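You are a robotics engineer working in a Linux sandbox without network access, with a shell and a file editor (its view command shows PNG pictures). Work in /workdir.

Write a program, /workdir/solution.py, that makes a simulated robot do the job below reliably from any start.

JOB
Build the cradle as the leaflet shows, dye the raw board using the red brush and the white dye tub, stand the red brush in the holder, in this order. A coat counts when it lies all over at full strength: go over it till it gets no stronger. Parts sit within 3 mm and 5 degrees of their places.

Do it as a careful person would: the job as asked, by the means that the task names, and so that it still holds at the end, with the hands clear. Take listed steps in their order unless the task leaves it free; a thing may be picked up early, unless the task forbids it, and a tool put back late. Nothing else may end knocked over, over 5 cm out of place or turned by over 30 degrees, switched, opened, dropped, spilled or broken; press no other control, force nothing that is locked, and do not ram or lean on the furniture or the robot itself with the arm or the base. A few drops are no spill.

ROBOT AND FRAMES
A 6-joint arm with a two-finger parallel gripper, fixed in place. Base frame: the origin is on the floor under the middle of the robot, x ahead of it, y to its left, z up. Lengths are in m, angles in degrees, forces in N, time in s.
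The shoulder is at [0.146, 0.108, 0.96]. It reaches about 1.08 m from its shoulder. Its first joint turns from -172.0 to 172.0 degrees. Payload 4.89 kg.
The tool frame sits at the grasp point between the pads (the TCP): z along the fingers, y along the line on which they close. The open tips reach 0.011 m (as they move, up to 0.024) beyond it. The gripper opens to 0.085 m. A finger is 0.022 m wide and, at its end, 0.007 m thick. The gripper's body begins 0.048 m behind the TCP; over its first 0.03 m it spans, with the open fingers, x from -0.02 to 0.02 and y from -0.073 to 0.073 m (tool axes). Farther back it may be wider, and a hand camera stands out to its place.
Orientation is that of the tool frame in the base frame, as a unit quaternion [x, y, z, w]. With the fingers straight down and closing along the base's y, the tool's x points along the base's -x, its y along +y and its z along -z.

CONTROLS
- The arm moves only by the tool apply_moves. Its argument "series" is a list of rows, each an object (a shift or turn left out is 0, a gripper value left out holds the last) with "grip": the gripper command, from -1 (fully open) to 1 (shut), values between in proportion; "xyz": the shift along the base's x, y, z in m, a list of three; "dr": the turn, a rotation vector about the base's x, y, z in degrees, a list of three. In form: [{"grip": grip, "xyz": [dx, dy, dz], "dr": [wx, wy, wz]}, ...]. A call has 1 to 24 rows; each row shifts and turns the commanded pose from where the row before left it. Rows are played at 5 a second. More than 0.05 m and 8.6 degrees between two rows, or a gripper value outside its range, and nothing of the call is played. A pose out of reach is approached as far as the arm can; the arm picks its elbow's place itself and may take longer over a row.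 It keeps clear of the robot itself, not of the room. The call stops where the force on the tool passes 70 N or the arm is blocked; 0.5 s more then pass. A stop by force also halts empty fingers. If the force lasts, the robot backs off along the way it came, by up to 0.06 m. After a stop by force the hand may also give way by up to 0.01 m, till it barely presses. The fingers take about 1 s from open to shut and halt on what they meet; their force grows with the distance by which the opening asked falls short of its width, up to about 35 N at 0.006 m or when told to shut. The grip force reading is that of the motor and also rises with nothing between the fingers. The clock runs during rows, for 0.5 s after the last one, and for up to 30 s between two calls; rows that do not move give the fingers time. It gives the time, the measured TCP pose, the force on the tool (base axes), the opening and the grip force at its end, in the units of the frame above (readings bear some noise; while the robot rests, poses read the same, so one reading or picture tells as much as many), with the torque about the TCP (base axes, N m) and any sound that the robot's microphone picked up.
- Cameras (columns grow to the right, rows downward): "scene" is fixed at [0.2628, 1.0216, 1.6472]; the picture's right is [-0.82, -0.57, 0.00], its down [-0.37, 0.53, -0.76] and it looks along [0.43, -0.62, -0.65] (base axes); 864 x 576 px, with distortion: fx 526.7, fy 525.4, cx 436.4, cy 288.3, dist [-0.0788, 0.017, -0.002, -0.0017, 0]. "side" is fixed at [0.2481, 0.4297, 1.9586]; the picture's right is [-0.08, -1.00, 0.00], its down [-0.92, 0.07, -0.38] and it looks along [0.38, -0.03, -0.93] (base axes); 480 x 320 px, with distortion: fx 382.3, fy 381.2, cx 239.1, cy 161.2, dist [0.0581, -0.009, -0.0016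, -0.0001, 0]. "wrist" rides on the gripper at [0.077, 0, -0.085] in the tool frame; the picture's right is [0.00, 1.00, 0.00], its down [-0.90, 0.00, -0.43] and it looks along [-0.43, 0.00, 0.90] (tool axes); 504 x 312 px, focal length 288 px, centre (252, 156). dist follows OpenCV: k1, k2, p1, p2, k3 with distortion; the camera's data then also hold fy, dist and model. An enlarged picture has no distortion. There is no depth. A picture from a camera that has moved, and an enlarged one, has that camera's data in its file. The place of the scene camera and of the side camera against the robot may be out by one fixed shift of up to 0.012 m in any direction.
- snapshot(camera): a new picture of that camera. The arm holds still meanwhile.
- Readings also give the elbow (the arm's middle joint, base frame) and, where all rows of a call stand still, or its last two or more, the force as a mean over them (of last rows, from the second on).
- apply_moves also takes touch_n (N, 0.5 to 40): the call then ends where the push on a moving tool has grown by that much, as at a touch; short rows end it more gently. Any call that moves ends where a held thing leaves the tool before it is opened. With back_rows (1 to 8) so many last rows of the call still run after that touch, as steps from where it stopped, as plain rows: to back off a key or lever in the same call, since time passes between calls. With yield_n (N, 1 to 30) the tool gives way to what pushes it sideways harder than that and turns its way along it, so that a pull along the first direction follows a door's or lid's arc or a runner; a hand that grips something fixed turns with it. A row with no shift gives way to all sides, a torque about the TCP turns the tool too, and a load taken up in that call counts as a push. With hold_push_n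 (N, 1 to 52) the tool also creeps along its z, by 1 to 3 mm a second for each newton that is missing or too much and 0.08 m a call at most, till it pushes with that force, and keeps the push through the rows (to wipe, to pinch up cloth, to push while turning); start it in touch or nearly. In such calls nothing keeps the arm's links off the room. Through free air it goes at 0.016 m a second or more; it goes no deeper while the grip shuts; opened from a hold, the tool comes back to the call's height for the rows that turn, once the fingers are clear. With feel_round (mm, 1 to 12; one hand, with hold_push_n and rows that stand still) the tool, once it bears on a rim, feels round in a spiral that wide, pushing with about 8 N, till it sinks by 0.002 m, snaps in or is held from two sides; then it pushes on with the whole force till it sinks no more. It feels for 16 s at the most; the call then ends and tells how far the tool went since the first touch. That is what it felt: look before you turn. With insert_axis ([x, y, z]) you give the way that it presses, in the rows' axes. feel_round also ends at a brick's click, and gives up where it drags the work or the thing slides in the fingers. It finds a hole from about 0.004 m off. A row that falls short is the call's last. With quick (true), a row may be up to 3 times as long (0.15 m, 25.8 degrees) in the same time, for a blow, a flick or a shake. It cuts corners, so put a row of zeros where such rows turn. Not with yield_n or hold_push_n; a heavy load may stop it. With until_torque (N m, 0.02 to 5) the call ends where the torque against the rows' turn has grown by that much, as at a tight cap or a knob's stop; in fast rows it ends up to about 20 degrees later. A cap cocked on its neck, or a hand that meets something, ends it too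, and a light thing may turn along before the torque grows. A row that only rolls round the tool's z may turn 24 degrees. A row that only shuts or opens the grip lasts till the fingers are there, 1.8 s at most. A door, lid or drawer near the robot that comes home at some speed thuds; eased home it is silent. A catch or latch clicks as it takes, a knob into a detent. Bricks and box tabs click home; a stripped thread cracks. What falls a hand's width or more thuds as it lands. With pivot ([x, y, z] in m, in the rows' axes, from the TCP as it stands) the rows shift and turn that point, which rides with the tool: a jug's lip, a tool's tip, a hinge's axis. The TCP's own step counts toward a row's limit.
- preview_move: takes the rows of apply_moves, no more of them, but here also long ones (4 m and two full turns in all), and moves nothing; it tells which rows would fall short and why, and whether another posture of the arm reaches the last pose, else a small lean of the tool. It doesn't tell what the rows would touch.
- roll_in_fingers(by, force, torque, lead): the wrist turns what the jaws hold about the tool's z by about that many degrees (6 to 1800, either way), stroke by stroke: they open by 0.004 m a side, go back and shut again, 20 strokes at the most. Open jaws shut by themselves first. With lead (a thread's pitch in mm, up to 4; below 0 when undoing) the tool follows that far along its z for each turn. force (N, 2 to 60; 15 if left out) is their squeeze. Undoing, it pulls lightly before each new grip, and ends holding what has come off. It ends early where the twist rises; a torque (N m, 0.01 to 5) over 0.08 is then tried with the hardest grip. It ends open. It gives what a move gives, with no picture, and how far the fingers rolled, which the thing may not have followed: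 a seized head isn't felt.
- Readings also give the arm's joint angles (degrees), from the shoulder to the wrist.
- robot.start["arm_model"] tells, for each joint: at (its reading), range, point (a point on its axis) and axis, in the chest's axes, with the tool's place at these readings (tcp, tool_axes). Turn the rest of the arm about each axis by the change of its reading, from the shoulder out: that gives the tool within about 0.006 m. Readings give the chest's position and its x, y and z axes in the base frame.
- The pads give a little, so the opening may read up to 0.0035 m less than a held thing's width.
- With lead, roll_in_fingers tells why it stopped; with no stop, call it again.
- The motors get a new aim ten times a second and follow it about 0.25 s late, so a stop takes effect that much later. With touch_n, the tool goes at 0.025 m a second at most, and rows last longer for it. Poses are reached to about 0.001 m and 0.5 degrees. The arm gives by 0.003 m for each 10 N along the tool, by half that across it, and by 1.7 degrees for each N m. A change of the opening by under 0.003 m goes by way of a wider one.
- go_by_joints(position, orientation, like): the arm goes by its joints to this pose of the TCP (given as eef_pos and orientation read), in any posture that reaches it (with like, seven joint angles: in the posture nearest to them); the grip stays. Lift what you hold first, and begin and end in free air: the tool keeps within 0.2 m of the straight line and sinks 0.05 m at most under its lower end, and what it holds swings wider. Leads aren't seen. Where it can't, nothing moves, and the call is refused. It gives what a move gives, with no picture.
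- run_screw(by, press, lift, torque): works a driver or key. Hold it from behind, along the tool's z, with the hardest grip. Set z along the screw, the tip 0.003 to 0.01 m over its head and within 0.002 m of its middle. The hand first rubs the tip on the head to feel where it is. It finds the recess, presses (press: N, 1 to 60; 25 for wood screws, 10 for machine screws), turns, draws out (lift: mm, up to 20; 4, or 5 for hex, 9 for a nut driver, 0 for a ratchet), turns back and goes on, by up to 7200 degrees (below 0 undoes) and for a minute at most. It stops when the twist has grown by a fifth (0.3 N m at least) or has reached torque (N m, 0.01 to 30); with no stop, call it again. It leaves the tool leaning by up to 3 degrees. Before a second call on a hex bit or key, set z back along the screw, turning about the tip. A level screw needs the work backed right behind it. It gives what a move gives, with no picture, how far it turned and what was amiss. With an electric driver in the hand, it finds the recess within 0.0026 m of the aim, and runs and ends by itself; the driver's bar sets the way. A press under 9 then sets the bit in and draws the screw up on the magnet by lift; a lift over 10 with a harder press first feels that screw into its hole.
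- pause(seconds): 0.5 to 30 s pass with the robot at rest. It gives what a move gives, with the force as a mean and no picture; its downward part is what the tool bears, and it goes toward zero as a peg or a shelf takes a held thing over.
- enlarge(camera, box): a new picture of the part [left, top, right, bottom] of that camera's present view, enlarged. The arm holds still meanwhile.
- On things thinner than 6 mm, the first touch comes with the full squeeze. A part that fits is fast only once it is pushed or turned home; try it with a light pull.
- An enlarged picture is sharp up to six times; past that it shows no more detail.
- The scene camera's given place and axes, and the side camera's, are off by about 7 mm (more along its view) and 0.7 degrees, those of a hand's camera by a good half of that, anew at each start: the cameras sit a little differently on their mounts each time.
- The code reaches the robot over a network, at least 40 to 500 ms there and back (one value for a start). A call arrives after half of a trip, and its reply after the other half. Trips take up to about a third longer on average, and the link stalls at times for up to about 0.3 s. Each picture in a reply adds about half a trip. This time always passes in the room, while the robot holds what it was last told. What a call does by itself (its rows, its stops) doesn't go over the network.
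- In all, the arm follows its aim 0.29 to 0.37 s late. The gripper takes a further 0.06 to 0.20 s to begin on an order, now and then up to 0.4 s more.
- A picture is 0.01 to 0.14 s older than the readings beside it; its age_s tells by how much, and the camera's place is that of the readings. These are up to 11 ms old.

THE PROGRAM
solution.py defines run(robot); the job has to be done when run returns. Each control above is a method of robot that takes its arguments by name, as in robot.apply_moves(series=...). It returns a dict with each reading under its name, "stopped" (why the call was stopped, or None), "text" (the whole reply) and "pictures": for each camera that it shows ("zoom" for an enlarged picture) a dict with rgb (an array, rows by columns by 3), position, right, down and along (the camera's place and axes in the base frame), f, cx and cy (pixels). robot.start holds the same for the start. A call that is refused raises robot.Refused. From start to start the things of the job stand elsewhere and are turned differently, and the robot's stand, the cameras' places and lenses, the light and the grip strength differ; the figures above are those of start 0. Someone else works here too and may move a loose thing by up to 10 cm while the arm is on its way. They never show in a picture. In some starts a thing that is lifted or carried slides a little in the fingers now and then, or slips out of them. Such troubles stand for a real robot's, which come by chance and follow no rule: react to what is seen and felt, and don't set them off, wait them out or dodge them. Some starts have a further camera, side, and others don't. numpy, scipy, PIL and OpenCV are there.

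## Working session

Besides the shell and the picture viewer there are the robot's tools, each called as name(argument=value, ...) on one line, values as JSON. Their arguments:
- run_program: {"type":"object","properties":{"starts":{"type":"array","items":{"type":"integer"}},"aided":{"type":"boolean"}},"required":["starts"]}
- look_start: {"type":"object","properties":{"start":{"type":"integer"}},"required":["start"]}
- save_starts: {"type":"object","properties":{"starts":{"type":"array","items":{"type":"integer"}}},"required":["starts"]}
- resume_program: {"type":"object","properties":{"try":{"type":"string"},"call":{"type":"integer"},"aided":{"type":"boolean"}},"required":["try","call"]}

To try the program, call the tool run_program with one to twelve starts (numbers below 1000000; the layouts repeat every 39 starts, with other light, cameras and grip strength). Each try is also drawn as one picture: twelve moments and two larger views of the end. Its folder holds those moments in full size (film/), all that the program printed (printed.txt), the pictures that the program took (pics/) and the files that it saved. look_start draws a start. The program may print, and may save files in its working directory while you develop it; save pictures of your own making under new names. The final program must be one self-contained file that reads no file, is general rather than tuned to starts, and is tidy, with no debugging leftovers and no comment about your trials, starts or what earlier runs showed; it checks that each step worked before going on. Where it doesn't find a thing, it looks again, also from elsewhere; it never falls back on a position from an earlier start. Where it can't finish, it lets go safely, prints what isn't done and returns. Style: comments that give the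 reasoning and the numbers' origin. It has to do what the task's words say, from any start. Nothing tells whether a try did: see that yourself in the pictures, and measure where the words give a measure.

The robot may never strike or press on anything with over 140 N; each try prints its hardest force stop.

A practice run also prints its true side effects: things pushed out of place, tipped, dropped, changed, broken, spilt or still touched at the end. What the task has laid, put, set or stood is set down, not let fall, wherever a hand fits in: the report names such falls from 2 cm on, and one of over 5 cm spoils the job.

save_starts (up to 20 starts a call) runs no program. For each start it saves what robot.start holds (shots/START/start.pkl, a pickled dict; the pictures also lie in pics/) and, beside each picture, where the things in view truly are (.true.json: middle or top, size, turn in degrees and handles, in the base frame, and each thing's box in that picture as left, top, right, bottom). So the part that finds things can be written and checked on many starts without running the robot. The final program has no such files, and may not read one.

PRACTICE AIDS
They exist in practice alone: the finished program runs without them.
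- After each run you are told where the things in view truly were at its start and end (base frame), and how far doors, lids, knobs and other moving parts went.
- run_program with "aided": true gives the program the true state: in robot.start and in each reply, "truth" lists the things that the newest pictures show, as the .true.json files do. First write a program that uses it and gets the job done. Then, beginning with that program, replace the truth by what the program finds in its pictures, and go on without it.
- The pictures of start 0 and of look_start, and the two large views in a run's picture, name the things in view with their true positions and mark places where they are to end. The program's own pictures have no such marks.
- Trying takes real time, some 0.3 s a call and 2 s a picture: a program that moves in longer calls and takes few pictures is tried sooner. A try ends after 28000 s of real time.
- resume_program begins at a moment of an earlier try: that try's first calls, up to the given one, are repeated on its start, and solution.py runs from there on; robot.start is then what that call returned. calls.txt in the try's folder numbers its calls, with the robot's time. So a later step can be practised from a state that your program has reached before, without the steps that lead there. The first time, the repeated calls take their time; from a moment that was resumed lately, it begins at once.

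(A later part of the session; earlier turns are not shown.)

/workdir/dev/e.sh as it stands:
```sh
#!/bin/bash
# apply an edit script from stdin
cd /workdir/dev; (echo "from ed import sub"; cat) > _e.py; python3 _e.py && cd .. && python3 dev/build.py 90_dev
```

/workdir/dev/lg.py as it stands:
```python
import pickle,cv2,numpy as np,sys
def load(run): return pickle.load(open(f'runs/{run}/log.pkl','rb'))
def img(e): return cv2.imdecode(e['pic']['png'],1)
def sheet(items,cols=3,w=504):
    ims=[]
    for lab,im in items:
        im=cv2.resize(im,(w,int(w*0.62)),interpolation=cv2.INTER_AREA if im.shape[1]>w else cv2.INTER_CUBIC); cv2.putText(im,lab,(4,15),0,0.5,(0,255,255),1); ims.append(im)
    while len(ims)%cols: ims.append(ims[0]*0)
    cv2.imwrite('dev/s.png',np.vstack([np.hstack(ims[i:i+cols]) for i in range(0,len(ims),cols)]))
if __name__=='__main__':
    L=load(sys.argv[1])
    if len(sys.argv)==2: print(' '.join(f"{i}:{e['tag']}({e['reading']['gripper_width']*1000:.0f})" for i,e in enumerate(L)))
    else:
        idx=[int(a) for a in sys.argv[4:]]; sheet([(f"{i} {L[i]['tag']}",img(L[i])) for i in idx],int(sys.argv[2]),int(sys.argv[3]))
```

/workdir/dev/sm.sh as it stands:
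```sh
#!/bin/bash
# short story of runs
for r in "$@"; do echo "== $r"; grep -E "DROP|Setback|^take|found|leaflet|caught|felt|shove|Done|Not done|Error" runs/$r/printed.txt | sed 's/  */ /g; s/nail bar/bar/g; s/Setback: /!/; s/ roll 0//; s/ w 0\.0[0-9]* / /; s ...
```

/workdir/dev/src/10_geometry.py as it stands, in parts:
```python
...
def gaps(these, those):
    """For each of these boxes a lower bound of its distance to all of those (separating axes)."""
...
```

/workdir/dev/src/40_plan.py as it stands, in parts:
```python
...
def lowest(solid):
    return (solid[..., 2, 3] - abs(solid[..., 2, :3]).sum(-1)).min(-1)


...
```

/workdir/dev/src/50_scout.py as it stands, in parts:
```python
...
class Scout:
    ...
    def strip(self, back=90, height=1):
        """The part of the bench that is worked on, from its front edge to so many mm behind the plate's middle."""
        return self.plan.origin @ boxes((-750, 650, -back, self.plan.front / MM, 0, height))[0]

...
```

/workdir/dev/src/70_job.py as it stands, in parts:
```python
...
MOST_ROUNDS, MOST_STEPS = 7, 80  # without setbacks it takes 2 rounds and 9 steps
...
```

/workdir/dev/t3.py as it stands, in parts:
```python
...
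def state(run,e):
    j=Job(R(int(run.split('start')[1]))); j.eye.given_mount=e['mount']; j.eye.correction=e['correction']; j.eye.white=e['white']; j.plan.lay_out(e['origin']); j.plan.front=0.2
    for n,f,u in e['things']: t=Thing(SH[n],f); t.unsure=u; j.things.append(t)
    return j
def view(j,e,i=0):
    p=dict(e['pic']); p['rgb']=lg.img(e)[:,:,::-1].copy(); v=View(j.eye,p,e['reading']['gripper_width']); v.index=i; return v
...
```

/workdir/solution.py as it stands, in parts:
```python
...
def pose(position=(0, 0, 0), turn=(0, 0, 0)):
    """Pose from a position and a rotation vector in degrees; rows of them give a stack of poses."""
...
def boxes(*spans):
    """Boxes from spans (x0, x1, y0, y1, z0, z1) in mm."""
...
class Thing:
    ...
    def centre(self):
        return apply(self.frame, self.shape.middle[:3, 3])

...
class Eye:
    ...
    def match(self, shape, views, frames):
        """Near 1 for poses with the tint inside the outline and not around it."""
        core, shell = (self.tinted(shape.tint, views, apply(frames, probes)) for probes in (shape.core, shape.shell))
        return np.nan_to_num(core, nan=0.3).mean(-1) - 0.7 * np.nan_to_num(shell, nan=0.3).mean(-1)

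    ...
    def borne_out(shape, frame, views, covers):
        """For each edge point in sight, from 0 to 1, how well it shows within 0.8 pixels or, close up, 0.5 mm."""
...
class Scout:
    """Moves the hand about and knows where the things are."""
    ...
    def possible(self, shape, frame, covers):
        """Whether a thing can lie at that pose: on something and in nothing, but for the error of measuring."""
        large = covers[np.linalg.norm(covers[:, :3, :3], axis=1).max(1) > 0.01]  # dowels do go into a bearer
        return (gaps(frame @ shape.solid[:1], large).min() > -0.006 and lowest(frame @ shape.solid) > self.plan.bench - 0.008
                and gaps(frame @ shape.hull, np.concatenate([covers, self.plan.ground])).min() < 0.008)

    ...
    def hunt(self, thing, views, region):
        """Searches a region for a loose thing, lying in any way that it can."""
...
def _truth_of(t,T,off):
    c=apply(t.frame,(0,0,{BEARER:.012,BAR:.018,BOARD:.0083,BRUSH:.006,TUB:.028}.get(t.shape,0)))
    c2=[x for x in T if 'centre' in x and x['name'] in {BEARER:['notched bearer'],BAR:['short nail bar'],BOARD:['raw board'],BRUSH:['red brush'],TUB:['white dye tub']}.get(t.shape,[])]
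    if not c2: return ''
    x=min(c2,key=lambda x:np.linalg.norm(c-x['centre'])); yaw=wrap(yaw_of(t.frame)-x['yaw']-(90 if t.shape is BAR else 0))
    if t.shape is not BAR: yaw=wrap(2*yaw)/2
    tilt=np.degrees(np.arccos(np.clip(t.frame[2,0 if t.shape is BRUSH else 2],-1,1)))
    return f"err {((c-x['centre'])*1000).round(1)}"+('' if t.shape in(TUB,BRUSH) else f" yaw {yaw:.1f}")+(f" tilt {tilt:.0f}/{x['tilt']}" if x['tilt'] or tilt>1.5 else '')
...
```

run_program(starts=[21,22,24,4,7,12,16,19], aided=true)

```text
start 21: the program ran to its end; ended at 1118 s after 289 calls; force stops 0; side effects: none; picture: runs/027_start21/film.png
truly, at the start (base frame, m): notched bearer middle [0.617, 0.567, 0.812], turned -91.0 degrees; short nail bar middle [0.613, 0.063, 0.818], turned -4.0 degrees; notched bearer middle [0.662, 0.588, 0.812], turned -89.0 degrees; short nail bar middle [0.687, -0.11, 0.818], turned 38.0 degrees; raw board middle [0.632, 0.296, 0.808], turned -90.0 degrees; red brush middle [0.778, -0.015, 0.886], turned -90.0 degrees; white dye tub middle [0.778, 0.09, 0.828], turned -30.0 degrees; holder top [0.778, -0.015, 0.804], turned -90.0 degrees
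truly, at the end (base frame, m): notched bearer middle [0.703, 0.487, 0.818], turned -81.0 degrees; short nail bar middle [0.613, 0.063, 0.818], turned -4.0 degrees; notched bearer middle [0.581, 0.44, 0.819], turned 8.0 degrees; short nail bar middle [0.687, -0.11, 0.818], turned 38.0 degrees; raw board middle [0.63, 0.296, 0.808], turned -89.0 degrees; red brush middle [0.778, -0.015, 0.886], turned -90.0 degrees; white dye tub middle [0.778, 0.09, 0.828], turned -30.0 degrees; holder top [0.778, -0.015, 0.804], turned -90.0 degrees
gain bearer [0.612 0.435 0.947] # 58
   sight #60/3 q0.15 bearer NONE bearer err [ 36.3   4.8 131.3] yaw -24.8 tilt 72/92
Setback: did not find the bearer again
find_again bearer [0.612 0.435 0.947] # 71
   sight #73/3 q0.24 bearer NONE bearer err [ 36.3   4.8 131.3] yaw -24.8 tilt 72/92
Setback: did not find the bearer again
find_again bearer [0.612 0.435 0.947] # 81
   sight #83/3 q0.22 bearer NONE bearer err [ 36.3   4.8 131.3] yaw -24.8 tilt 72/92
Setback: did not find the bearer again
find_again bearer [0.612 0.435 0.947] # 91
   sight #93/3 q0.15 bearer NONE bearer err [ 36.3   4.8 131.3] yaw -24.8 tilt 72/92
Setback: did not find the bearer again
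Not done: the cradle is not complete; the coat is not at full strength; the bearer was lost from sight
cpu 578 clock 1118.4 pictures 104

start 22: the program ran to its end; ended at 619 s after 292 calls; force stops 0; side effects: none; picture: runs/027_start22/film.png
truly, at the start (base frame, m): notched bearer middle [0.701, 0.499, 0.812], turned -91.0 degrees; short nail bar middle [0.707, -0.064, 0.818], turned -174.0 degrees; notched bearer middle [0.757, 0.479, 0.812], turned -87.0 degrees; short nail bar middle [0.824, -0.004, 0.818], turned 38.0 degrees; raw board middle [0.709, 0.172, 0.808], turned -85.0 degrees; red brush middle [0.878, -0.115, 0.886], turned -90.0 degrees; white dye tub middle [0.862, -0.226, 0.828], turned -156.0 degrees; holder top [0.878, -0.115, 0.804], turned -90.0 degrees
truly, at the end (base frame, m): notched bearer middle [0.813, 0.19, 0.821], turned -90.0 degrees; short nail bar middle [0.855, 0.285, 0.838], turned -90.0 degrees; notched bearer middle [0.897, 0.19, 0.821], turned -90.0 degrees; short nail bar middle [0.854, 0.095, 0.838], turned -90.0 degrees; raw board middle [0.855, 0.19, 0.864], turned -90.0 degrees; red brush middle [0.878, -0.115, 0.886], turned -90.0 degrees; white dye tub middle [0.862, -0.226, 0.828], turned -156.0 degrees; holder top [0.878, -0.115, 0.804], turned -90.0 degrees
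] F [-0.2   0.91  2.67]
   seat True left 0.3 F [-0.2   0.91  2.67]
   sight #44/1 q0.80 nail bar err [ 0.7 -0.9 -0. ] yaw -0.2
take board t=539.4 cost 0.5 roll 0 w 0.056 at [-0.  0. 22.] z [-0.  0. -1.]
   sight #45/1 q0.93 board err [ 0.2 -0.3  0.3] yaw 0.2
   sight #46/1 q0.90 board err [ 0.  -0.3  0.3] yaw 0.2
   hold #47 q0.98 moved [-0.   0.2 -0.6] [0.  0.  0.1] board err [ 0.1 -0.1 -0.5] yaw 0.5
   hold #48 q0.90 moved [-0.1 -0.  -0. ] [0.  0.2 0.2] board err [ 0.1 -0.7 -0.8] yaw -0.2
   pressed left -0.3 off [ 0.4 -0.8] F [ 2.3  -1.96  5.3 ]
   seat True left -0.3 F [ 2.3  -1.96  5.3 ]
   sight #49/1 q0.93 board err [ 0.2 -0.5  0.3] yaw 0.0
   sight #51/2 q0.89 board err [ 0.1 -0.8  0.3] yaw -0.0
Done: cradle built, board dyed, brush in its holder.
cpu 158 clock 618.6 pictures 52

start 24: the program ran to its end; ended at 802 s after 344 calls; force stops 0; side effects: none; picture: runs/027_start24/film.png
truly, at the start (base frame, m): notched bearer middle [0.702, 0.495, 0.812], turned -98.0 degrees; short nail bar middle [0.709, -0.04, 0.818], turned -14.0 degrees; notched bearer middle [0.774, 0.487, 0.812], turned -95.0 degrees; short nail bar middle [0.797, -0.036, 0.818], turned 169.0 degrees; raw board middle [0.709, 0.226, 0.808], turned -91.0 degrees; red brush middle [0.878, -0.115, 0.886], turned -90.0 degrees; white dye tub middle [0.81, -0.2, 0.828], turned 10.0 degrees; holder top [0.878, -0.115, 0.804], turned -90.0 degrees
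truly, at the end (base frame, m): notched bearer middle [0.813, 0.189, 0.821], turned -90.0 degrees; short nail bar middle [0.856, 0.285, 0.838], turned -90.0 degrees; notched bearer middle [0.897, 0.189, 0.821], turned -90.0 degrees; short nail bar middle [0.854, 0.094, 0.838], turned -90.0 degrees; raw board middle [0.855, 0.19, 0.864], turned -90.0 degrees; red brush middle [0.878, -0.115, 0.886], turned -90.0 degrees; white dye tub middle [0.81, -0.2, 0.828], turned 10.0 degrees; holder top [0.878, -0.115, 0.804], turned -90.0 degrees
  3.54]
   seat True left 0.4 F [ 0.38 -0.27  3.54]
   sight #55/1 q0.74 nail bar err [-0.3  0.7  0.1] yaw -0.5
take board t=718.2 cost 0.5 roll 0 w 0.056 at [-0.  0. 22.] z [-0. -0. -1.]
   sight #56/1 q0.94 board err [-0.9  0.1  0.4] yaw 0.4
   sight #57/1 q0.95 board err [-0.6 -0.1  0.4] yaw 0.4
   hold #58 q0.99 moved [-0.1 -0.5 -0.9] [-0.   0.1 -0.1] board err [-0.8  0.  -0.7] yaw 0.0 tilt 0/1
   hold #59 q0.87 moved [ 0.1 -0.   0.3] [-0.  -0.3 -0.1] board err [-0.8  0.1 -0.4] yaw -0.5
   pressed left -0.4 off [-0.4 -0.2] F [-0.7   0.45  2.79]
   seat True left -0.4 F [-0.7   0.45  2.79]
   sight #60/1 q0.95 board err [-0.9 -0.1  0.4] yaw -0.1
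   sight #62/2 q0.94 board err [-1.1 -0.   0.4] yaw -0.0
Done: cradle built, board dyed, brush in its holder.
cpu 194 clock 802.0 pictures 63

start 4: the program ran to its end; ended at 611 s after 287 calls; force stops 0; side effects: none; picture: runs/027_start4/film.png
truly, at the start (base frame, m): notched bearer middle [0.761, 0.546, 0.812], turned -93.0 degrees; short nail bar middle [0.78, -0.042, 0.818], turned -54.0 degrees; notched bearer middle [0.827, 0.491, 0.812], turned -90.0 degrees; short nail bar middle [0.897, -0.022, 0.818], turned -169.0 degrees; raw board middle [0.78, 0.221, 0.808], turned -80.0 degrees; red brush middle [0.928, -0.115, 0.886], turned -90.0 degrees; white dye tub middle [0.902, -0.235, 0.828], turned -78.0 degrees; holder top [0.928, -0.115, 0.804], turned -90.0 degrees
truly, at the end (base frame, m): notched bearer middle [0.947, 0.189, 0.821], turned -90.0 degrees; short nail bar middle [0.906, 0.284, 0.838], turned -90.0 degrees; notched bearer middle [0.863, 0.189, 0.821], turned -90.0 degrees; short nail bar middle [0.906, 0.094, 0.838], turned -90.0 degrees; raw board middle [0.905, 0.19, 0.864], turned -90.0 degrees; red brush middle [0.928, -0.115, 0.886], turned -90.0 degrees; white dye tub middle [0.902, -0.235, 0.828], turned -78.0 degrees; holder top [0.928, -0.115, 0.804], turned -90.0 degrees
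ff [ 0.1 -0.1] F [0.   0.25 5.71]
   seat True left 1.9 F [0.   0.25 5.71]
   sight #44/1 q0.72 nail bar err [1.3 0.1 0.1] yaw 0.1
take board t=527.4 cost 0.5 roll 0 w 0.056 at [-0.  0. 22.] z [ 0. -0. -1.]
   sight #45/1 q0.96 board err [0.9 0.3 0.4] yaw 0.3
   sight #46/1 q0.96 board err [1.3 0.3 0.4] yaw 0.3
   hold #47 q0.99 moved [ 0.1  1.1 -0.6] [ 0.  -0.2  0.2] board err [ 0.7 -0.4 -0.4] yaw 0.0
   hold #48 q0.75 moved [ 0.   0.1 -0.4] [ 0.  -0.1 -0.1] board err [ 1.4  0.2 -1. ] yaw 0.1
   pressed left -0.7 off [ 0.3 -0. ] F [-0.74  1.55  3.21]
   seat True left -0.7 F [-0.74  1.55  3.21]
   sight #49/1 q0.96 board err [ 0.9 -0.   0.4] yaw -0.0
   sight #51/2 q0.86 board err [0.2 0.  0.4] yaw -0.0
Done: cradle built, board dyed, brush in its holder.
cpu 135 clock 610.5 pictures 52

start 7: the program ran to its end; ended at 1091 s after 395 calls; force stops 0; side effects: none; picture: runs/027_start7/film.png
truly, at the start (base frame, m): notched bearer middle [0.736, 0.455, 0.812], turned -92.0 degrees; short nail bar middle [0.749, -0.088, 0.818], turned 4.0 degrees; notched bearer middle [0.813, 0.525, 0.812], turned -90.0 degrees; short nail bar middle [0.826, -0.123, 0.818], turned 157.0 degrees; raw board middle [0.77, 0.171, 0.808], turned -86.0 degrees; red brush middle [0.928, -0.115, 0.886], turned -90.0 degrees; white dye tub middle [0.945, -0.025, 0.828], turned -80.0 degrees; holder top [0.928, -0.115, 0.804], turned -90.0 degrees
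truly, at the end (base frame, m): notched bearer middle [0.863, 0.19, 0.821], turned -90.0 degrees; short nail bar middle [0.906, 0.285, 0.838], turned -90.0 degrees; notched bearer middle [0.947, 0.19, 0.821], turned -90.0 degrees; short nail bar middle [0.905, 0.094, 0.838], turned -90.0 degrees; raw board middle [0.905, 0.19, 0.864], turned -90.0 degrees; red brush middle [0.928, -0.115, 0.886], turned -90.0 degrees; white dye tub middle [0.945, -0.025, 0.828], turned -80.0 degrees; holder top [0.928, -0.115, 0.804], turned -90.0 degrees
0.81  0.98  2.89]
   seat True left -0.1 F [-0.81  0.98  2.89]
   sight #75/1 q0.79 nail bar err [0.  1.4 0.7] yaw -0.0
take board t=1005.1 cost 0.5 roll 0 w 0.056 at [-0.  0. 22.] z [-0.  0. -1.]
   sight #76/1 q0.87 board err [-0.4  1.5  1. ] yaw -0.2
   sight #77/1 q0.80 board err [-0.6  1.5  1. ] yaw -0.2
   hold #78 q0.98 moved [0.  0.8 0.2] [ 0.  -0.  -0.1] board err [-0.8  1.5  0.2] yaw -0.2
   hold #79 q0.91 moved [-0.1  0.1  0.2] [ 0.   0.3 -0.1] board err [-0.5  1.3 -0.5] yaw 0.0
   pressed left -0.6 off [-0.   0.3] F [-1.36  1.48  2.84]
   seat True left -0.6 F [-1.36  1.48  2.84]
   sight #80/1 q0.86 board err [-0.3  1.2  1. ] yaw -0.2
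   sight #82/2 q0.80 board err [-0.1  0.8  1. ] yaw -0.3
Done: cradle built, board dyed, brush in its holder.
cpu 281 clock 1090.8 pictures 83

start 12: the program ran to its end; ended at 967 s after 448 calls; force stops 0; side effects: none; picture: runs/027_start12/film.png
truly, at the start (base frame, m): notched bearer middle [0.754, 0.478, 0.812], turned -97.0 degrees; short nail bar middle [0.747, -0.188, 0.818], turned 10.0 degrees; notched bearer middle [0.815, 0.481, 0.812], turned -87.0 degrees; short nail bar middle [0.846, -0.145, 0.818], turned -142.0 degrees; raw board middle [0.78, 0.075, 0.808], turned -69.0 degrees; red brush middle [0.928, -0.115, 0.886], turned -90.0 degrees; white dye tub middle [0.768, 0.265, 0.828], turned 169.0 degrees; holder top [0.928, -0.115, 0.804], turned -90.0 degrees
truly, at the end (base frame, m): notched bearer middle [0.947, 0.189, 0.821], turned -90.0 degrees; short nail bar middle [0.905, 0.095, 0.838], turned -90.0 degrees; notched bearer middle [0.863, 0.19, 0.821], turned -90.0 degrees; short nail bar middle [0.905, 0.285, 0.838], turned -90.0 degrees; raw board middle [0.906, 0.19, 0.864], turned -90.0 degrees; red brush middle [0.928, -0.115, 0.886], turned -90.0 degrees; white dye tub middle [0.767, 0.265, 0.828], turned 169.0 degrees; holder top [0.928, -0.115, 0.804], turned -90.0 degrees
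12 -0.08  4.2 ]
   seat True left 0.6 F [-1.12 -0.08  4.2 ]
   sight #67/1 q0.76 nail bar err [ 1.  -0.3  0.4] yaw 0.1
take board t=894.5 cost 0.6 roll 0 w 0.056 at [ 1.  0. 23.] z [ 0.03 -0.08 -1.  ]
   sight #68/1 q0.93 board err [1.6 0.3 0.7] yaw -0.4
   sight #69/1 q0.91 board err [1.5 0.3 0.7] yaw -0.4
   hold #70 q0.99 moved [ 0.1 -0.5 -1.3] [-0.  -0.3  0.5] board err [ 0.7 -0.3 -0.3] yaw -0.2
   hold #71 q0.85 moved [ 0.  -0.   0.4] [-0.  -0.1 -0. ] board err [ 1.1 -0.1 -0.4] yaw 0.1
   pressed left -0.4 off [ 0.2 -0.2] F [ 0.05 -0.04  1.91]
   seat True left -0.4 F [ 0.05 -0.04  1.91]
   sight #72/1 q0.89 board err [ 0.9 -0.2  0.7] yaw -0.3
   sight #74/2 q0.83 board err [ 0.7 -0.2  0.7] yaw -0.3
Done: cradle built, board dyed, brush in its holder.
cpu 208 clock 967.1 pictures 75

start 16: the program ran to its end; ended at 602 s after 292 calls; force stops 0; side effects: none; picture: runs/027_start16/film.png
truly, at the start (base frame, m): notched bearer middle [0.742, 0.391, 0.812], turned -94.0 degrees; short nail bar middle [0.742, -0.204, 0.818], turned 157.0 degrees; notched bearer middle [0.81, 0.455, 0.812], turned 83.0 degrees; short nail bar middle [0.852, -0.126, 0.818], turned -18.0 degrees; raw board middle [0.763, 0.123, 0.808], turned -109.0 degrees; red brush middle [0.928, -0.215, 0.886], turned -90.0 degrees; white dye tub middle [0.864, -0.338, 0.828], turned 52.0 degrees; holder top [0.928, -0.215, 0.804], turned -90.0 degrees
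truly, at the end (base frame, m): notched bearer middle [0.947, 0.09, 0.821], turned -90.0 degrees; short nail bar middle [0.904, 0.186, 0.838], turned -90.0 degrees; notched bearer middle [0.863, 0.09, 0.821], turned 90.0 degrees; short nail bar middle [0.904, -0.005, 0.838], turned -90.0 degrees; raw board middle [0.906, 0.09, 0.864], turned -90.0 degrees; red brush middle [0.928, -0.215, 0.886], turned -90.0 degrees; white dye tub middle [0.864, -0.338, 0.828], turned 52.0 degrees; holder top [0.928, -0.215, 0.804], turned -90.0 degrees
ngers
find_again board [0.791 0.106 0.85 ] # 43
   found q0.78 [0.794 0.121 0.8  ] board err [ 1.5 -0.1  0.1] yaw 0.1
take board t=531.0 cost 3.7 roll -5 w 0.056 at [-0.  0. 26.] z [ 0.  0. -1.]
   sight #46/1 q0.92 board err [ 1.2 -0.   0.1] yaw 0.1
   sight #47/1 q0.94 board err [1.3 0.1 0.1] yaw 0.0
   hold #48 q0.98 moved [-0.1 -0.6 -1.4] [-0.   0.1 -0.2] board err [ 0.8 -0.6 -0.9] yaw -0.2 tilt 5/0
   hold #49 q0.84 moved [0.  0.3 0.1] [ 0. -0.  0.] board err [ 0.9 -0.7 -1.1] yaw 0.2 tilt 0/4
   pressed left 0.8 off [0.3 0.3] F [-0.7   0.13  3.02]
   seat True left 0.8 F [-0.7   0.13  3.02]
   sight #50/1 q0.94 board err [0.7 0.2 0.1] yaw -0.0
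   sight #52/2 q0.91 board err [ 0.9 -0.2  0.1] yaw -0.0
Done: cradle built, board dyed, brush in its holder.
cpu 131 clock 601.6 pictures 53

start 19: the program ran to its end; ended at 556 s after 247 calls; force stops 0; side effects: none; picture: runs/027_start19/film.png
truly, at the start (base frame, m): notched bearer middle [0.749, 0.517, 0.812], turned -85.0 degrees; short nail bar middle [0.756, -0.009, 0.818], turned -31.0 degrees; notched bearer middle [0.813, 0.526, 0.812], turned -93.0 degrees; short nail bar middle [0.842, -0.016, 0.818], turned -3.0 degrees; raw board middle [0.764, 0.248, 0.808], turned -87.0 degrees; red brush middle [0.928, -0.065, 0.886], turned -90.0 degrees; white dye tub middle [0.942, 0.038, 0.828], turned -6.0 degrees; holder top [0.928, -0.065, 0.804], turned -90.0 degrees
truly, at the end (base frame, m): notched bearer middle [0.947, 0.239, 0.821], turned -90.0 degrees; short nail bar middle [0.906, 0.335, 0.838], turned -91.0 degrees; notched bearer middle [0.863, 0.24, 0.821], turned -90.0 degrees; short nail bar middle [0.905, 0.145, 0.838], turned -91.0 degrees; raw board middle [0.905, 0.24, 0.864], turned -90.0 degrees; red brush middle [0.928, -0.065, 0.886], turned -90.0 degrees; white dye tub middle [0.942, 0.038, 0.828], turned -6.0 degrees; holder top [0.928, -0.065, 0.804], turned -90.0 degrees
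ers
find_again nail bar [0.892 0.127 0.847] # 38
   found q0.38 [0.903 0.144 0.82 ] nail bar err [-1.6 -0.8 -0.2] yaw 0.1
take board t=465.2 cost 0.5 roll 0 w 0.056 at [-0.  0. 22.] z [-0.  0. -1.]
   sight #41/1 q0.97 board err [-0.6 -0.5 -0.4] yaw 0.0
   sight #42/1 q0.96 board err [-0.3 -0.5 -0.4] yaw 0.1
   hold #43 q0.99 moved [ 0.1  0.3 -0.2] [ 0.  -0.1  0. ] board err [ 0.3 -1.4 -1.4] yaw 0.0
   hold #44 q0.80 moved [ 0.   0.1 -0.2] [ 0.  -0.1 -0. ] board err [-0.4 -1.1 -1.1] yaw 0.3
   pressed left -0.2 off [-0.1 -0. ] F [-2.74 -0.93  4.27]
   seat True left -0.2 F [-2.74 -0.93  4.27]
   sight #45/1 q0.90 board err [-1.  -0.6 -0.4] yaw -0.2
   sight #47/2 q0.76 board err [-1.5 -0.1 -0.4] yaw -0.3
Done: cradle built, board dyed, brush in its holder.
cpu 132 clock 556.0 pictures 48
```

```bash
cd /workdir; W=110 N=40 dev/sm.sh 027_start21 027_start7; grep -n -A12 "DROP" runs/027_start21/printed.txt | cut -c1-150 | tail -32; python3 dev/lg.py 027_start21 | cut -c1-1200
```

```text
== 027_start21
 leaflet [356.7 41.7 0. ] -88.9 
take bearer t=39.5 cost 3.4 at [ 6. 0. 29.] z [ 0.01 0.42 -0.91]
DROP bearer [222. 69. 124.] t 103.8
!slip
 found q0.64 [0.687 0.518 0.816] bearer err [ 1. -0.1 -1. ] yaw -0.4 tilt 90/90
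!found no way to get at the bearer
 found q0.62 [0.687 0.518 0.816] bearer err [ 0.9 -0.1 -0.8] yaw -0.5 tilt 90/90
!the fingers had no room around the bearer
 found q0.64 [0.688 0.486 0.817] bearer err [ 1.5 -0.4 -1. ] yaw -0.2 tilt 90/90
take bearer t=369.5 cost 2.2 at [-46. 0. 28.] z [-0. 0.09 -1. ]
DROP bearer [89. 92. 75.] t 437.9
!slip
 found q0.77 [0.66 0.399 0.811] bearer err [ 1.2 -0.8 -0.1] yaw -0.0 tilt 66/66
!found no way to get at the bearer
 found q0.59 [0.693 0.486 0.817] bearer err [ 2. -0.6 -1.5] yaw -0.3 tilt 90/90
take bearer t=507.8 cost 8.0 at [-38. -21. 11.] z [ 0.36 -0.5 -0.79]
DROP bearer [156. 139. 151.] t 575.9
!slip
!did not find the bearer again
Not done: the cradle is not complete; the coat is not at full strength; the bearer was lost from sight
== 027_start7
 leaflet [361.1 35. 0. ] -90.5 
take bearer t=45.5 cost 0.8 at [ 6. 0. 29.] z [-0. 0.42 -0.91]
take bearer t=135.7 cost 0.5 at [-1. 0. 28.] z [-0. -0.09 -1. ]
DROP bearer [ 1. 43. 43.] t 180.7
!slip
 found q0.42 [0.829 0.189 0.806] bearer err [-0.2 0.6 -0.8] yaw -0.1 tilt 36/33
!the fingers had no room around the bearer
 found q0.82 [0.771 0.19 0.801] board err [-0.1 1. 1. ] yaw -0.0
 found q0.38 [0.829 0.189 0.807] bearer err [-0.2 0.9 -0.4] yaw -0.1 tilt 36/33
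!the fingers had no room around the bearer
 found q0.84 [0.77 0.208 0.801] board err [-0.7 1.1 1. ] yaw -0.0
 found q0.36 [0.829 0.189 0.807] bearer err [-0.1 0.7 -0.7] yaw -0.1 tilt 36/33
!the fingers had no room around the bearer
 found q0.83 [0.771 0.227 0.801] board err [-0.5 1.2 1. ] yaw 0.0
 found q0.37 [0.829 0.189 0.807] bearer err [-0.1 0.8 -0.5] yaw -0.1 tilt 36/33
!the fingers had no room around the bearer
 found q0.85 [0.77 0.245 0.801] board err [-0.2 1.2 1. ] yaw 0.0
 found q0.63 [0.829 0.189 0.806] bearer err [-0.1 1. -0.7] yaw -0.1 tilt 35/33
!the fingers had no room around the bearer
 found q0.86 [0.77 0.263 0.801] board err [-0.1 1. 1. ] yaw 0.0
 found q0.65 [0.829 0.189 0.807] bearer err [-0.1 0.8 -0.7] yaw -0.1 tilt 36/33
take bearer t=618.6 cost 9.1 roll 5 at [-62. 0. 34.] z [ 0.58 0. -0.81]
take bar t=700.4 cost 3.4 at [-20. 0. 28.] z [-0.04 0.57 -0.82]
DROP bar [-279. 143. 45.] t 739.2
!slip
 found q0.91 [ 0.75 -0.087 0.801] bar err [-0.4 0.7 0.7] yaw 0.3
take bar t=768.4 cost 3.5 at [-20. 0. 28.] z [-0.03 0.57 -0.82]
DROP bar [-63. 114. 62.] t 832.4
!slip
 found q0.53 [0.788 0.107 0.804] bar err [-0.6 0.9 -0.7] yaw 0.4 tilt 4/5
take bar t=859.4 cost 3.1 at [-21. 0. 28.] z [ 0.46 0.51 -0.72]
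take bar t=937.6 cost 0.8 at [-0. 0. 26.] z [-0. -0. -1.]
take board t=1005.1 cost 0.5 at [-0. 0. 22.] z [-0. 0. -1.]
Done: cradle built, board dyed, brush in its holder.
24-Setback: the fingers had no room around the bearer
25-find_again bearer [0.689 0.478 0.816] # 30
26-   found q0.64 [0.688 0.486 0.817] bearer err [ 1.5 -0.4 -1. ] yaw -0.2 tilt 90/90
27-take bearer t=369.5 cost 2.2 roll 0 w 0.024 at [-46.   0.  28.] z [-0.    0.09 -1.  ]
--
31:DROP bearer [89. 92. 75.] t 437.9
32-Setback: it slipped out of the fingers
33-find_again bearer [0.664 0.449 0.864] # 36
34-   found q0.77 [0.66  0.399 0.811] bearer err [ 1.2 -0.8 -0.1] yaw -0.0 tilt 66/66
35-   staged inf None
36-Setback: found no way to get at the bearer
37-find_again bearer [0.688 0.486 0.817] # 39
38-   found q0.59 [0.693 0.486 0.817] bearer err [ 2.  -0.6 -1.5] yaw -0.3 tilt 90/90
39-   staged 14.4 [171. 150. 125.]
40-   staged 8.0 [168. 112. 125.]
41-take bearer t=507.8 cost 8.0 roll 0 w 0.023 at [-38. -21.  11.] z [ 0.36 -0.5  -0.79]
42-   sight #42/1 q0.77 bearer err [ 1.5 -0.4 -0.1] yaw -0.3 tilt 66/66
43-   sight #43/1 q0.72 bearer err [ 0.7  0.5 -0.1] yaw -0.0 tilt 66/66
--
45:DROP bearer [156. 139. 151.] t 575.9
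46-Setback: it slipped out of the fingers
47-find_again bearer [0.612 0.435 0.947] # 45
48-   sight #47/3 q0.22 bearer NONE bearer err [ 36.3   4.8 131.3] yaw -24.8 tilt 72/92
49-Setback: did not find the bearer again
50-find_again bearer [0.612 0.435 0.947] # 58
51-   sight #60/3 q0.15 bearer NONE bearer err [ 36.3   4.8 131.3] yaw -24.8 tilt 72/92
52-Setback: did not find the bearer again
53-find_again bearer [0.612 0.435 0.947] # 71
54-   sight #73/3 q0.24 bearer NONE bearer err [ 36.3   4.8 131.3] yaw -24.8 tilt 72/92
55-Setback: did not find the bearer again
56-find_again bearer [0.612 0.435 0.947] # 81
57-   sight #83/3 q0.22 bearer NONE bearer err [ 36.3   4.8 131.3] yaw -24.8 tilt 72/92
0:sweep(85) 1:sweep(85) 2:sweep(85) 3:survey(85) 4:survey(85) 5:survey(85) 6:survey(85) 7:survey(85) 8:take(34) 9:take(34) 10:measure_hold(24) 11:find_again(85) 12:find_again(85) 13:find_again(85) 14:find_again(85) 15:find_again(85) 16:find_again(85) 17:sweep(85) 18:sweep(85) 19:sweep(85) 20:sweep(85) 21:sweep(85) 22:sweep(85) 23:sweep(85) 24:find_again(85) 25:find_again(85) 26:find_again(85) 27:find_again(85) 28:find_again(85) 29:find_again(85) 30:find_again(85) 31:find_again(85) 32:find_again(85) 33:take(44) 34:take(44) 35:measure_hold(24) 36:find_again(85) 37:find_again(85) 38:find_again(85) 39:find_again(85) 40:find_again(85) 41:find_again(85) 42:take(33) 43:take(33) 44:measure_hold(24) 45:find_again(86) 46:find_again(86) 47:find_again(86) 48:sweep(86) 49:sweep(86) 50:sweep(86) 51:find_again(86) 52:find_again(86) 53:find_again(86) 54:sweep(86) 55:sweep(86) 56:sweep(86) 57:sweep(86) 58:find_again(86) 59:find_again(86) 60:find_again(86) 61:sweep(86) 62:sweep(86) 63:sweep(86) 64:sweep(86) 65:sweep(86) 66:sweep(86) 67:sweep(86) 68:find_again(86) 69:find_again(86) 70:find_again(86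) 71:find_again(86) 72:find_again(86) 73:find_again(86) 74:sweep(86) 75:sweep(86) 76:sweep(86) 77:sweep(
```

```bash
cd /workdir; python3 dev/lg.py 027_start21 3 504 10 12 25 37 46 50; grep -E "^slide" runs/027_start7/printed.txt runs/027_start21/printed.txt
```

```text
runs/027_start7/printed.txt:slide board other [ 0.  0. 40.] [-0.  0. -1.] [-2. 20.  0.]
runs/027_start7/printed.txt:slide board other [-0.  0. 40.] [-0.  0. -1.] [-1. 20.  0.]
runs/027_start7/printed.txt:slide board other [ 0.  0. 40.] [-0.  0. -1.] [-1. 20.  0.]
runs/027_start7/printed.txt:slide board other [ 0.  0. 40.] [-0.  0. -1.] [-1. 20.  0.]
runs/027_start7/printed.txt:slide board other [ 0.  0. 40.] [-0.  0. -1.] [-1. 20.  0.]
runs/027_start21/printed.txt:slide bearer self [-76.  48.  12.] [-0.05  0.82 -0.57] [  2. -40.   0.]
```

View /workdir/dev/s.png

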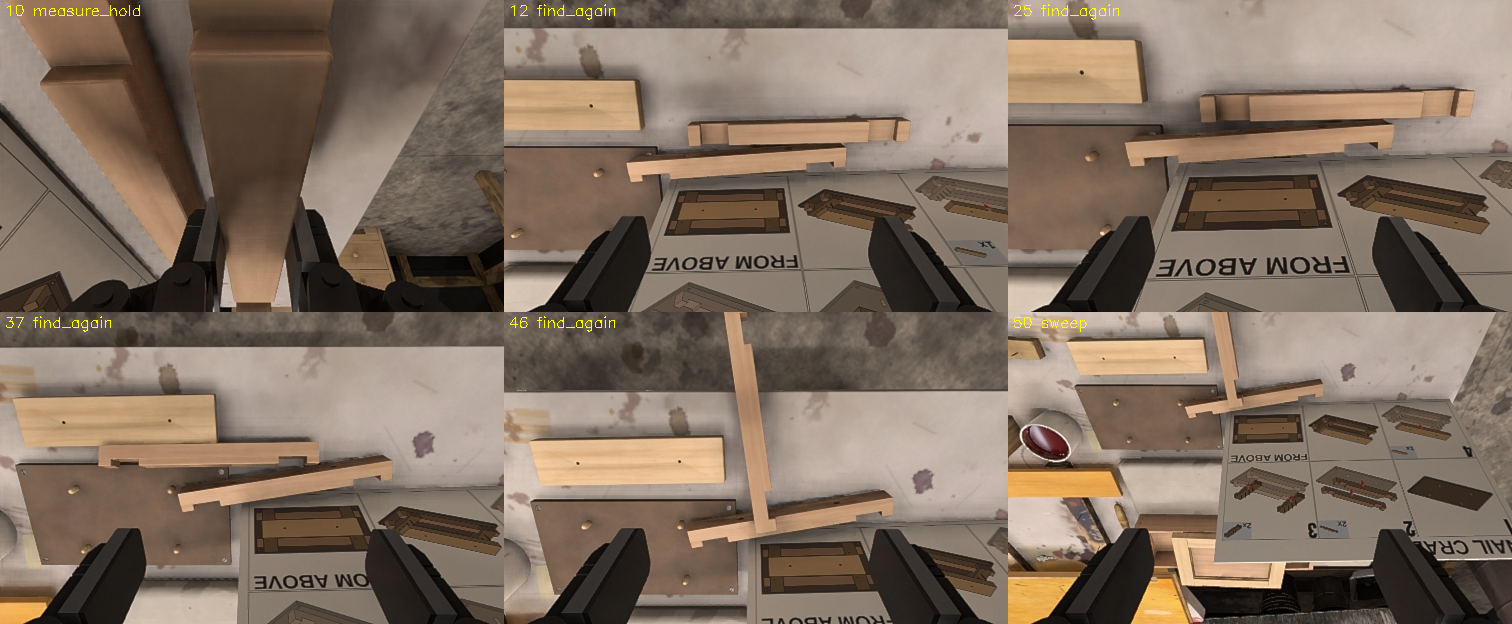

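```bash
cd /workdir; cat > dev/t19.py <<'EOF'
import sys; sys.path[:0]=['.','dev']
from t3 import *
from solution import _truth_of
run=sys.argv[1]; L=lg.load(run); i=int(sys.argv[2]); n=int(sys.argv[3])
j=state(run,L[i]); V=[view(j,L[k],k) for k in range(i,i+n)]; T=[x for k in range(i,i+n) for x in L[k]['truth']]
t=[t for t in j.things if t.unsure][0]; print([(x.shape.name,x.unsure) for x in j.things])
_o=Scout.orient
def o(s,shape,f,views,covers):
    print('  cand',_truth_of(Thing(shape,f),T,0),'borne',round(float(s.eye.borne_out(shape,f,views,covers).mean()),2),'match',round(float(s.eye.match(shape,views,f)),2),'poss',s.possible(shape,f,covers)); return _o(s,shape,f,views,covers)
Scout.orient=o
c=np.append(t.centre[:2],0.83)
print(j.hunt(t,V,pose(c)@boxes((-200,200,-200,200,-30,130))[0]))
EOF
python3 dev/t19.py 027_start21 45 3 | cut -c1-150;  python3 dev/lg.py 027_start21 3 504 45 46 47
```

```text
[('plate', False), ('leaflet', False), ('holder', False), ('red brush', False), ('white dye tub', False), ('board', False), ('bearer', False), ('beare
  cand err [-43.8  -6.5  -9.6] yaw 0.2 tilt 12/92 borne 0.67 match 0.66 poss False
  cand err [ 0.8 -0.1 -0.2] yaw 0.2 tilt 12/92 borne 0.71 match 0.64 poss False
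  cand err [ 0.8 -0.1 -0.1] yaw 0.2 tilt 12/92 borne 0.71 match 0.64 poss False
  cand err [ 0.8  0.3 -1.5] yaw 0.1 tilt 3/90 borne 0.69 match 0.51 poss False
  cand err [-43.8 -36.   17.3] yaw 89.2 tilt 12/90 borne 0.57 match 0.56 poss False
  cand err [49.1  6.9 10.1] yaw 0.2 tilt 12/92 borne 0.61 match 0.61 poss False
  cand err [ 0.9  0.7 -1.5] yaw 0.2 tilt 91/92 borne 0.79 match 0.68 poss False
  cand err [-43.7  -7.2 -10.7] yaw 0.4 tilt 89/92 borne 0.56 match 0.65 poss False
  cand err [ 0.9  0.7 -1.5] yaw 0.2 tilt 91/92 borne 0.8 match 0.68 poss False
  cand err [ 1.   0.2 -1.2] yaw 0.3 tilt 90/90 borne 0.91 match 0.62 poss False
  cand err [ 0.2  0.  -0.7] yaw 0.1 tilt 177/90 borne 0.67 match 0.52 poss False
  cand err [42.1  5.4  7.1] yaw 0.2 tilt 89/92 borne 0.52 match 0.54 poss False
  cand err [ 0.8 -0.1 -1.4] yaw 0.2 tilt 168/92 borne 0.81 match 0.64 poss False
  cand err [45.6  6.3  8. ] yaw 0.2 tilt 168/92 borne 0.74 match 0.57 poss False
  cand err [  2.2  -1.  -17.5] yaw 0.1 tilt 113/90 borne 0.6 match 0.56 poss False
  cand err [ 0.8 -0.1 -1.4] yaw 0.2 tilt 168/92 borne 0.81 match 0.62 poss False
  cand err [31.1  4.3  4.9] yaw 0.1 tilt 168/92 borne 0.68 match 0.57 poss False
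  cand err [ 0.  -0.1 -0.4] yaw -0.0 tilt 177/90 borne 0.7 match 0.55 poss False
  cand err [ 0.9  0.7 -1.5] yaw 0.2 tilt 91/92 borne 0.8 match 0.65 poss False
  cand err [ 1.  -0.7 -1.3] yaw 0.2 tilt 89/92 borne 0.59 match 0.63 poss False
  cand err [45.5  5.8  8. ] yaw 0.0 tilt 89/92 borne 0.57 match 0.59 poss False
  cand err [ 0.9  0.7 -1.5] yaw 0.2 tilt 91/92 borne 0.79 match 0.65 poss False
  cand err [ 0.8 -0.1 -1.4] yaw 0.2 tilt 168/92 borne 0.82 match 0.62 poss False
  cand err [-27.6 -34.3  19.4] yaw 89.1 tilt 88/90 borne 0.51 match 0.57 poss False
(0, None)
```

View /workdir/dev/s.png

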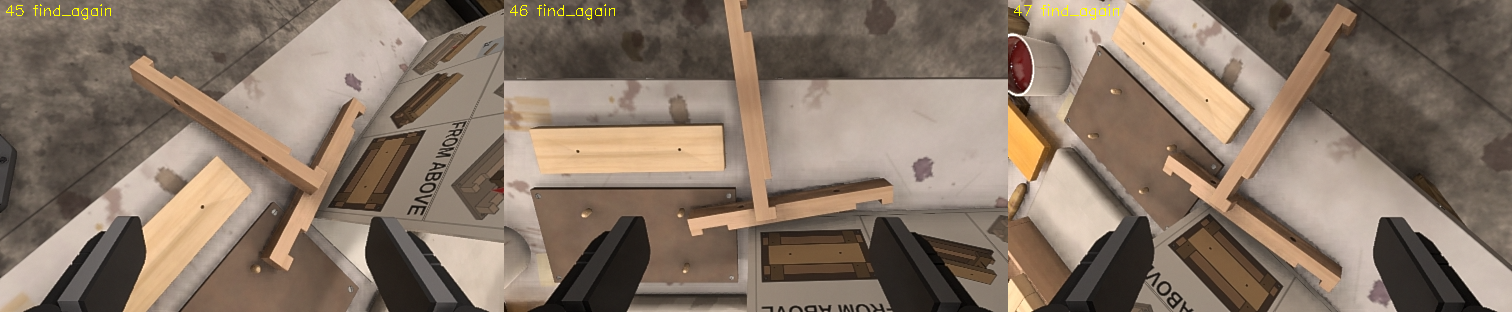

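```bash
cd /workdir; dev/e.sh <<'EOF'
sub('50','''        return (gaps(frame @ shape.solid[:1], large).min() > -0.006 and lowest(frame @ shape.solid) > self.plan.bench - 0.008
''','''        return (gaps(frame @ shape.solid[:1], large).min() > -0.006
                and gaps(frame @ shape.solid, self.strip(height=-100)[None]).min() > -0.008
''')
sub('70','''MOST_ROUNDS, MOST_STEPS = 7, 80''','''MOST_ROUNDS, MOST_STEPS = 7, 100''')
sub('70','''MOST_SETBACKS = 10''','''MOST_SETBACKS = 14''')
EOF
python3 dev/t19.py 027_start21 45 3 | tail -5 | cut -c1-150; cat dev/build.py; awk 'length>120{print FILENAME": "FNR": "length}' dev/src/[0-8]* | tr '\n' ' '; python3 -m pyflakes --version; python3 -m pycodestyle --version
```

```text
  cand err [-27.6 -34.3  19.4] yaw 89.1 tilt 88/90 borne 0.51 match 0.57 poss False
(np.float64(1.4501073339780026), array([[-0.96900896, -0.20415782, -0.13907273,  0.58361773],
       [-0.13953196, -0.01221634,  0.99014221,  0.42881792],
       [-0.20384423,  0.97886176, -0.0166488 ,  0.81770808],
       [ 0.        ,  0.        ,  0.        ,  1.        ]]))
import glob,sys,os
os.chdir('/workdir')
fs=sorted(glob.glob('dev/src/[0-8]*.py'))
extra=[f'dev/src/{a}.py' for a in sys.argv[1:]]
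open('solution.py','w').write(''.join(open(f).read() for f in fs+extra).rstrip()+'\n')
dev/src/20_shapes.py: 76: 134 dev/src/40_plan.py: 45: 121 dev/src/40_plan.py: 80: 135 dev/src/40_plan.py: 99: 131 dev/src/40_plan.py: 122: 126 dev/src/40_plan.py: 148: 122 dev/src/40_plan.py: 225: 130 dev/src/40_plan.py: 292: 127 dev/src/40_plan.py: 302: 123 dev/src/50_scout.py: 68: 123 dev/src/50_scout.py: 169: 121 dev/src/50_scout.py: 226: 124 dev/src/60_hand.py: 26: 137 dev/src/60_hand.py: 127: 126 dev/src/60_hand.py: 201: 123 dev/src/70_job.py: 85: 132 dev/src/70_job.py: 233: 122 
python3.13: No module named pyflakes
python3.13: No module named pycodestyle
```

```bash
cd /workdir; awk 'length>120{print FILENAME": "FNR": "$0}' dev/src/[0-8]*; python3 dev/build.py; python3 - <<'EOF'
import ast,collections,re
src=open('solution.py').read(); t=ast.parse(src)
names=collections.Counter(re.findall(r'[A-Za-z_]\w*',re.sub(r'#.*','',src)))
defs=[n.name for n in ast.walk(t) if isinstance(n,(ast.FunctionDef,ast.ClassDef))]+[x.id for n in ast.walk(t) if isinstance(n,ast.Assign) for tg in n.targets for x in ast.walk(tg) if isinstance(x,ast.Name)]+[x.attr for n in ast.walk(t) if isinstance(n,ast.Assign) for tg in n.targets for x in ast.walk(tg) if isinstance(x,ast.Attribute)]
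print('once:',sorted({d for d in defs if names[d]<2}))
for f in ast.walk(t):
    if isinstance(f,ast.FunctionDef):
        st={x.id for x in ast.walk(f) if isinstance(x,ast.Name) and isinstance(x.ctx,ast.Store)}|{a.arg for a in f.args.args}; ld={x.id for x in ast.walk(f) if isinstance(x,ast.Name) and isinstance(x.ctx,ast.Load)}
        u=st-ld-{'_','self'}
        if u: print(f.name,u)
print(len(src.splitlines()))
EOF
grep -n "Lost" solution.py
```

```text
dev/src/20_shapes.py: 76: BRUSH = Shape("red brush", RED, [(-16, 82.5, -5, 5, 0.2, 11.8), (-44, -16, -13.5, 13.5, 0.2, 11.8), (-82.5, -44, -13, 13, 1.2, 10.8)],
dev/src/40_plan.py: 45:     """Where a shape can be gripped: from which of its four long faces, how wide and high it is there, where along it."""
dev/src/40_plan.py: 80:         clutter = plate @ boxes((-103, 1000, -1000, -95, 0, 32), (-1500, -103, -1000, -105, 0, 35), (-1500, 1000, -1000, -230, 0, 150))
dev/src/40_plan.py: 99:         for rise, back in itertools.product((0, 0.01, 0.02, 0.035, 0.05, 0.08, 0.12, 0.2, 0.3), (0, 0.02, 0.04, 0.07, 0.11, 0.22)):
dev/src/40_plan.py: 122:         """Poses from here to `end` along the best way that keeps clear; `load` is a held thing's middle in the tool frame."""
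dev/src/40_plan.py: 148:         return [t for p, q in zip(best, best[1:]) for t in self.arm.line(p, q, ROW_SHIFT if load is None else 0.03) + [q]]
dev/src/40_plan.py: 225:                 total = costs + abs(roll) / 0.6 + 5 * tools[:, 2, 1] ** 2 + self.strain(tools, width + PLAY, self.obstacles(part))
dev/src/40_plan.py: 292:             if min(room) < min(room[0], 0) - MM or self.from_edge(shift @ mover.hull) < min(self.from_edge(mover.hull), 0.005):
dev/src/40_plan.py: 302:                 costs = np.concatenate(costs) + self.strain(tools, 0, obstacles) + self.strain(shift @ tools, 0, obstacles)
dev/src/50_scout.py: 68:         return [self.look_at(target, distance, yaw, tilt) for yaw, tilt in ((-45, (28, 0)), (0, (0, -15)), (45, (-28, 0)))]
dev/src/50_scout.py: 169:             plate.frame, borne = self.eye.fit(PLATE, plate.frame, views + close, FLOATING, covers, reach, calibrate=True)
dev/src/50_scout.py: 226:             whole, notches = ((self.eye.borne_out(shape, turned, views, covers) - 0.6).sum() for shape in (BEARER, NOTCHES))
dev/src/60_hand.py: 26:             if self.plan.room([tool, backed(tool, HOVER)], hand_boxes(min(opening, WIDE_OPEN)), self.plan.obstacles(part)).min() > 0.008:
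dev/src/60_hand.py: 127:         """The goal or, if the part has turned in the fingers so that the hand has no room there, the goal tipped a little."""
dev/src/60_hand.py: 201:             arm.follow([arm.tool] * 5 + arm.line(arm.tool, shift @ arm.tool, 0.005), hold_push_n=8, insert_axis=[0, 0, -1])
dev/src/70_job.py: 85:         points = [*apply(board.frame, [(x, y, 0.016) for x in (-STROKE_END, STROKE_END) for y in LANES]), tub.place + (0, 0, 0.014)]
dev/src/70_job.py: 233:         checks = [(self.open_seat(), "the cradle is not complete"), (not self.coated, "the coat is not at full strength"),
once: []
1656
17:class Lost(Trouble):
336:            raise Lost("it slipped out of the fingers")
```

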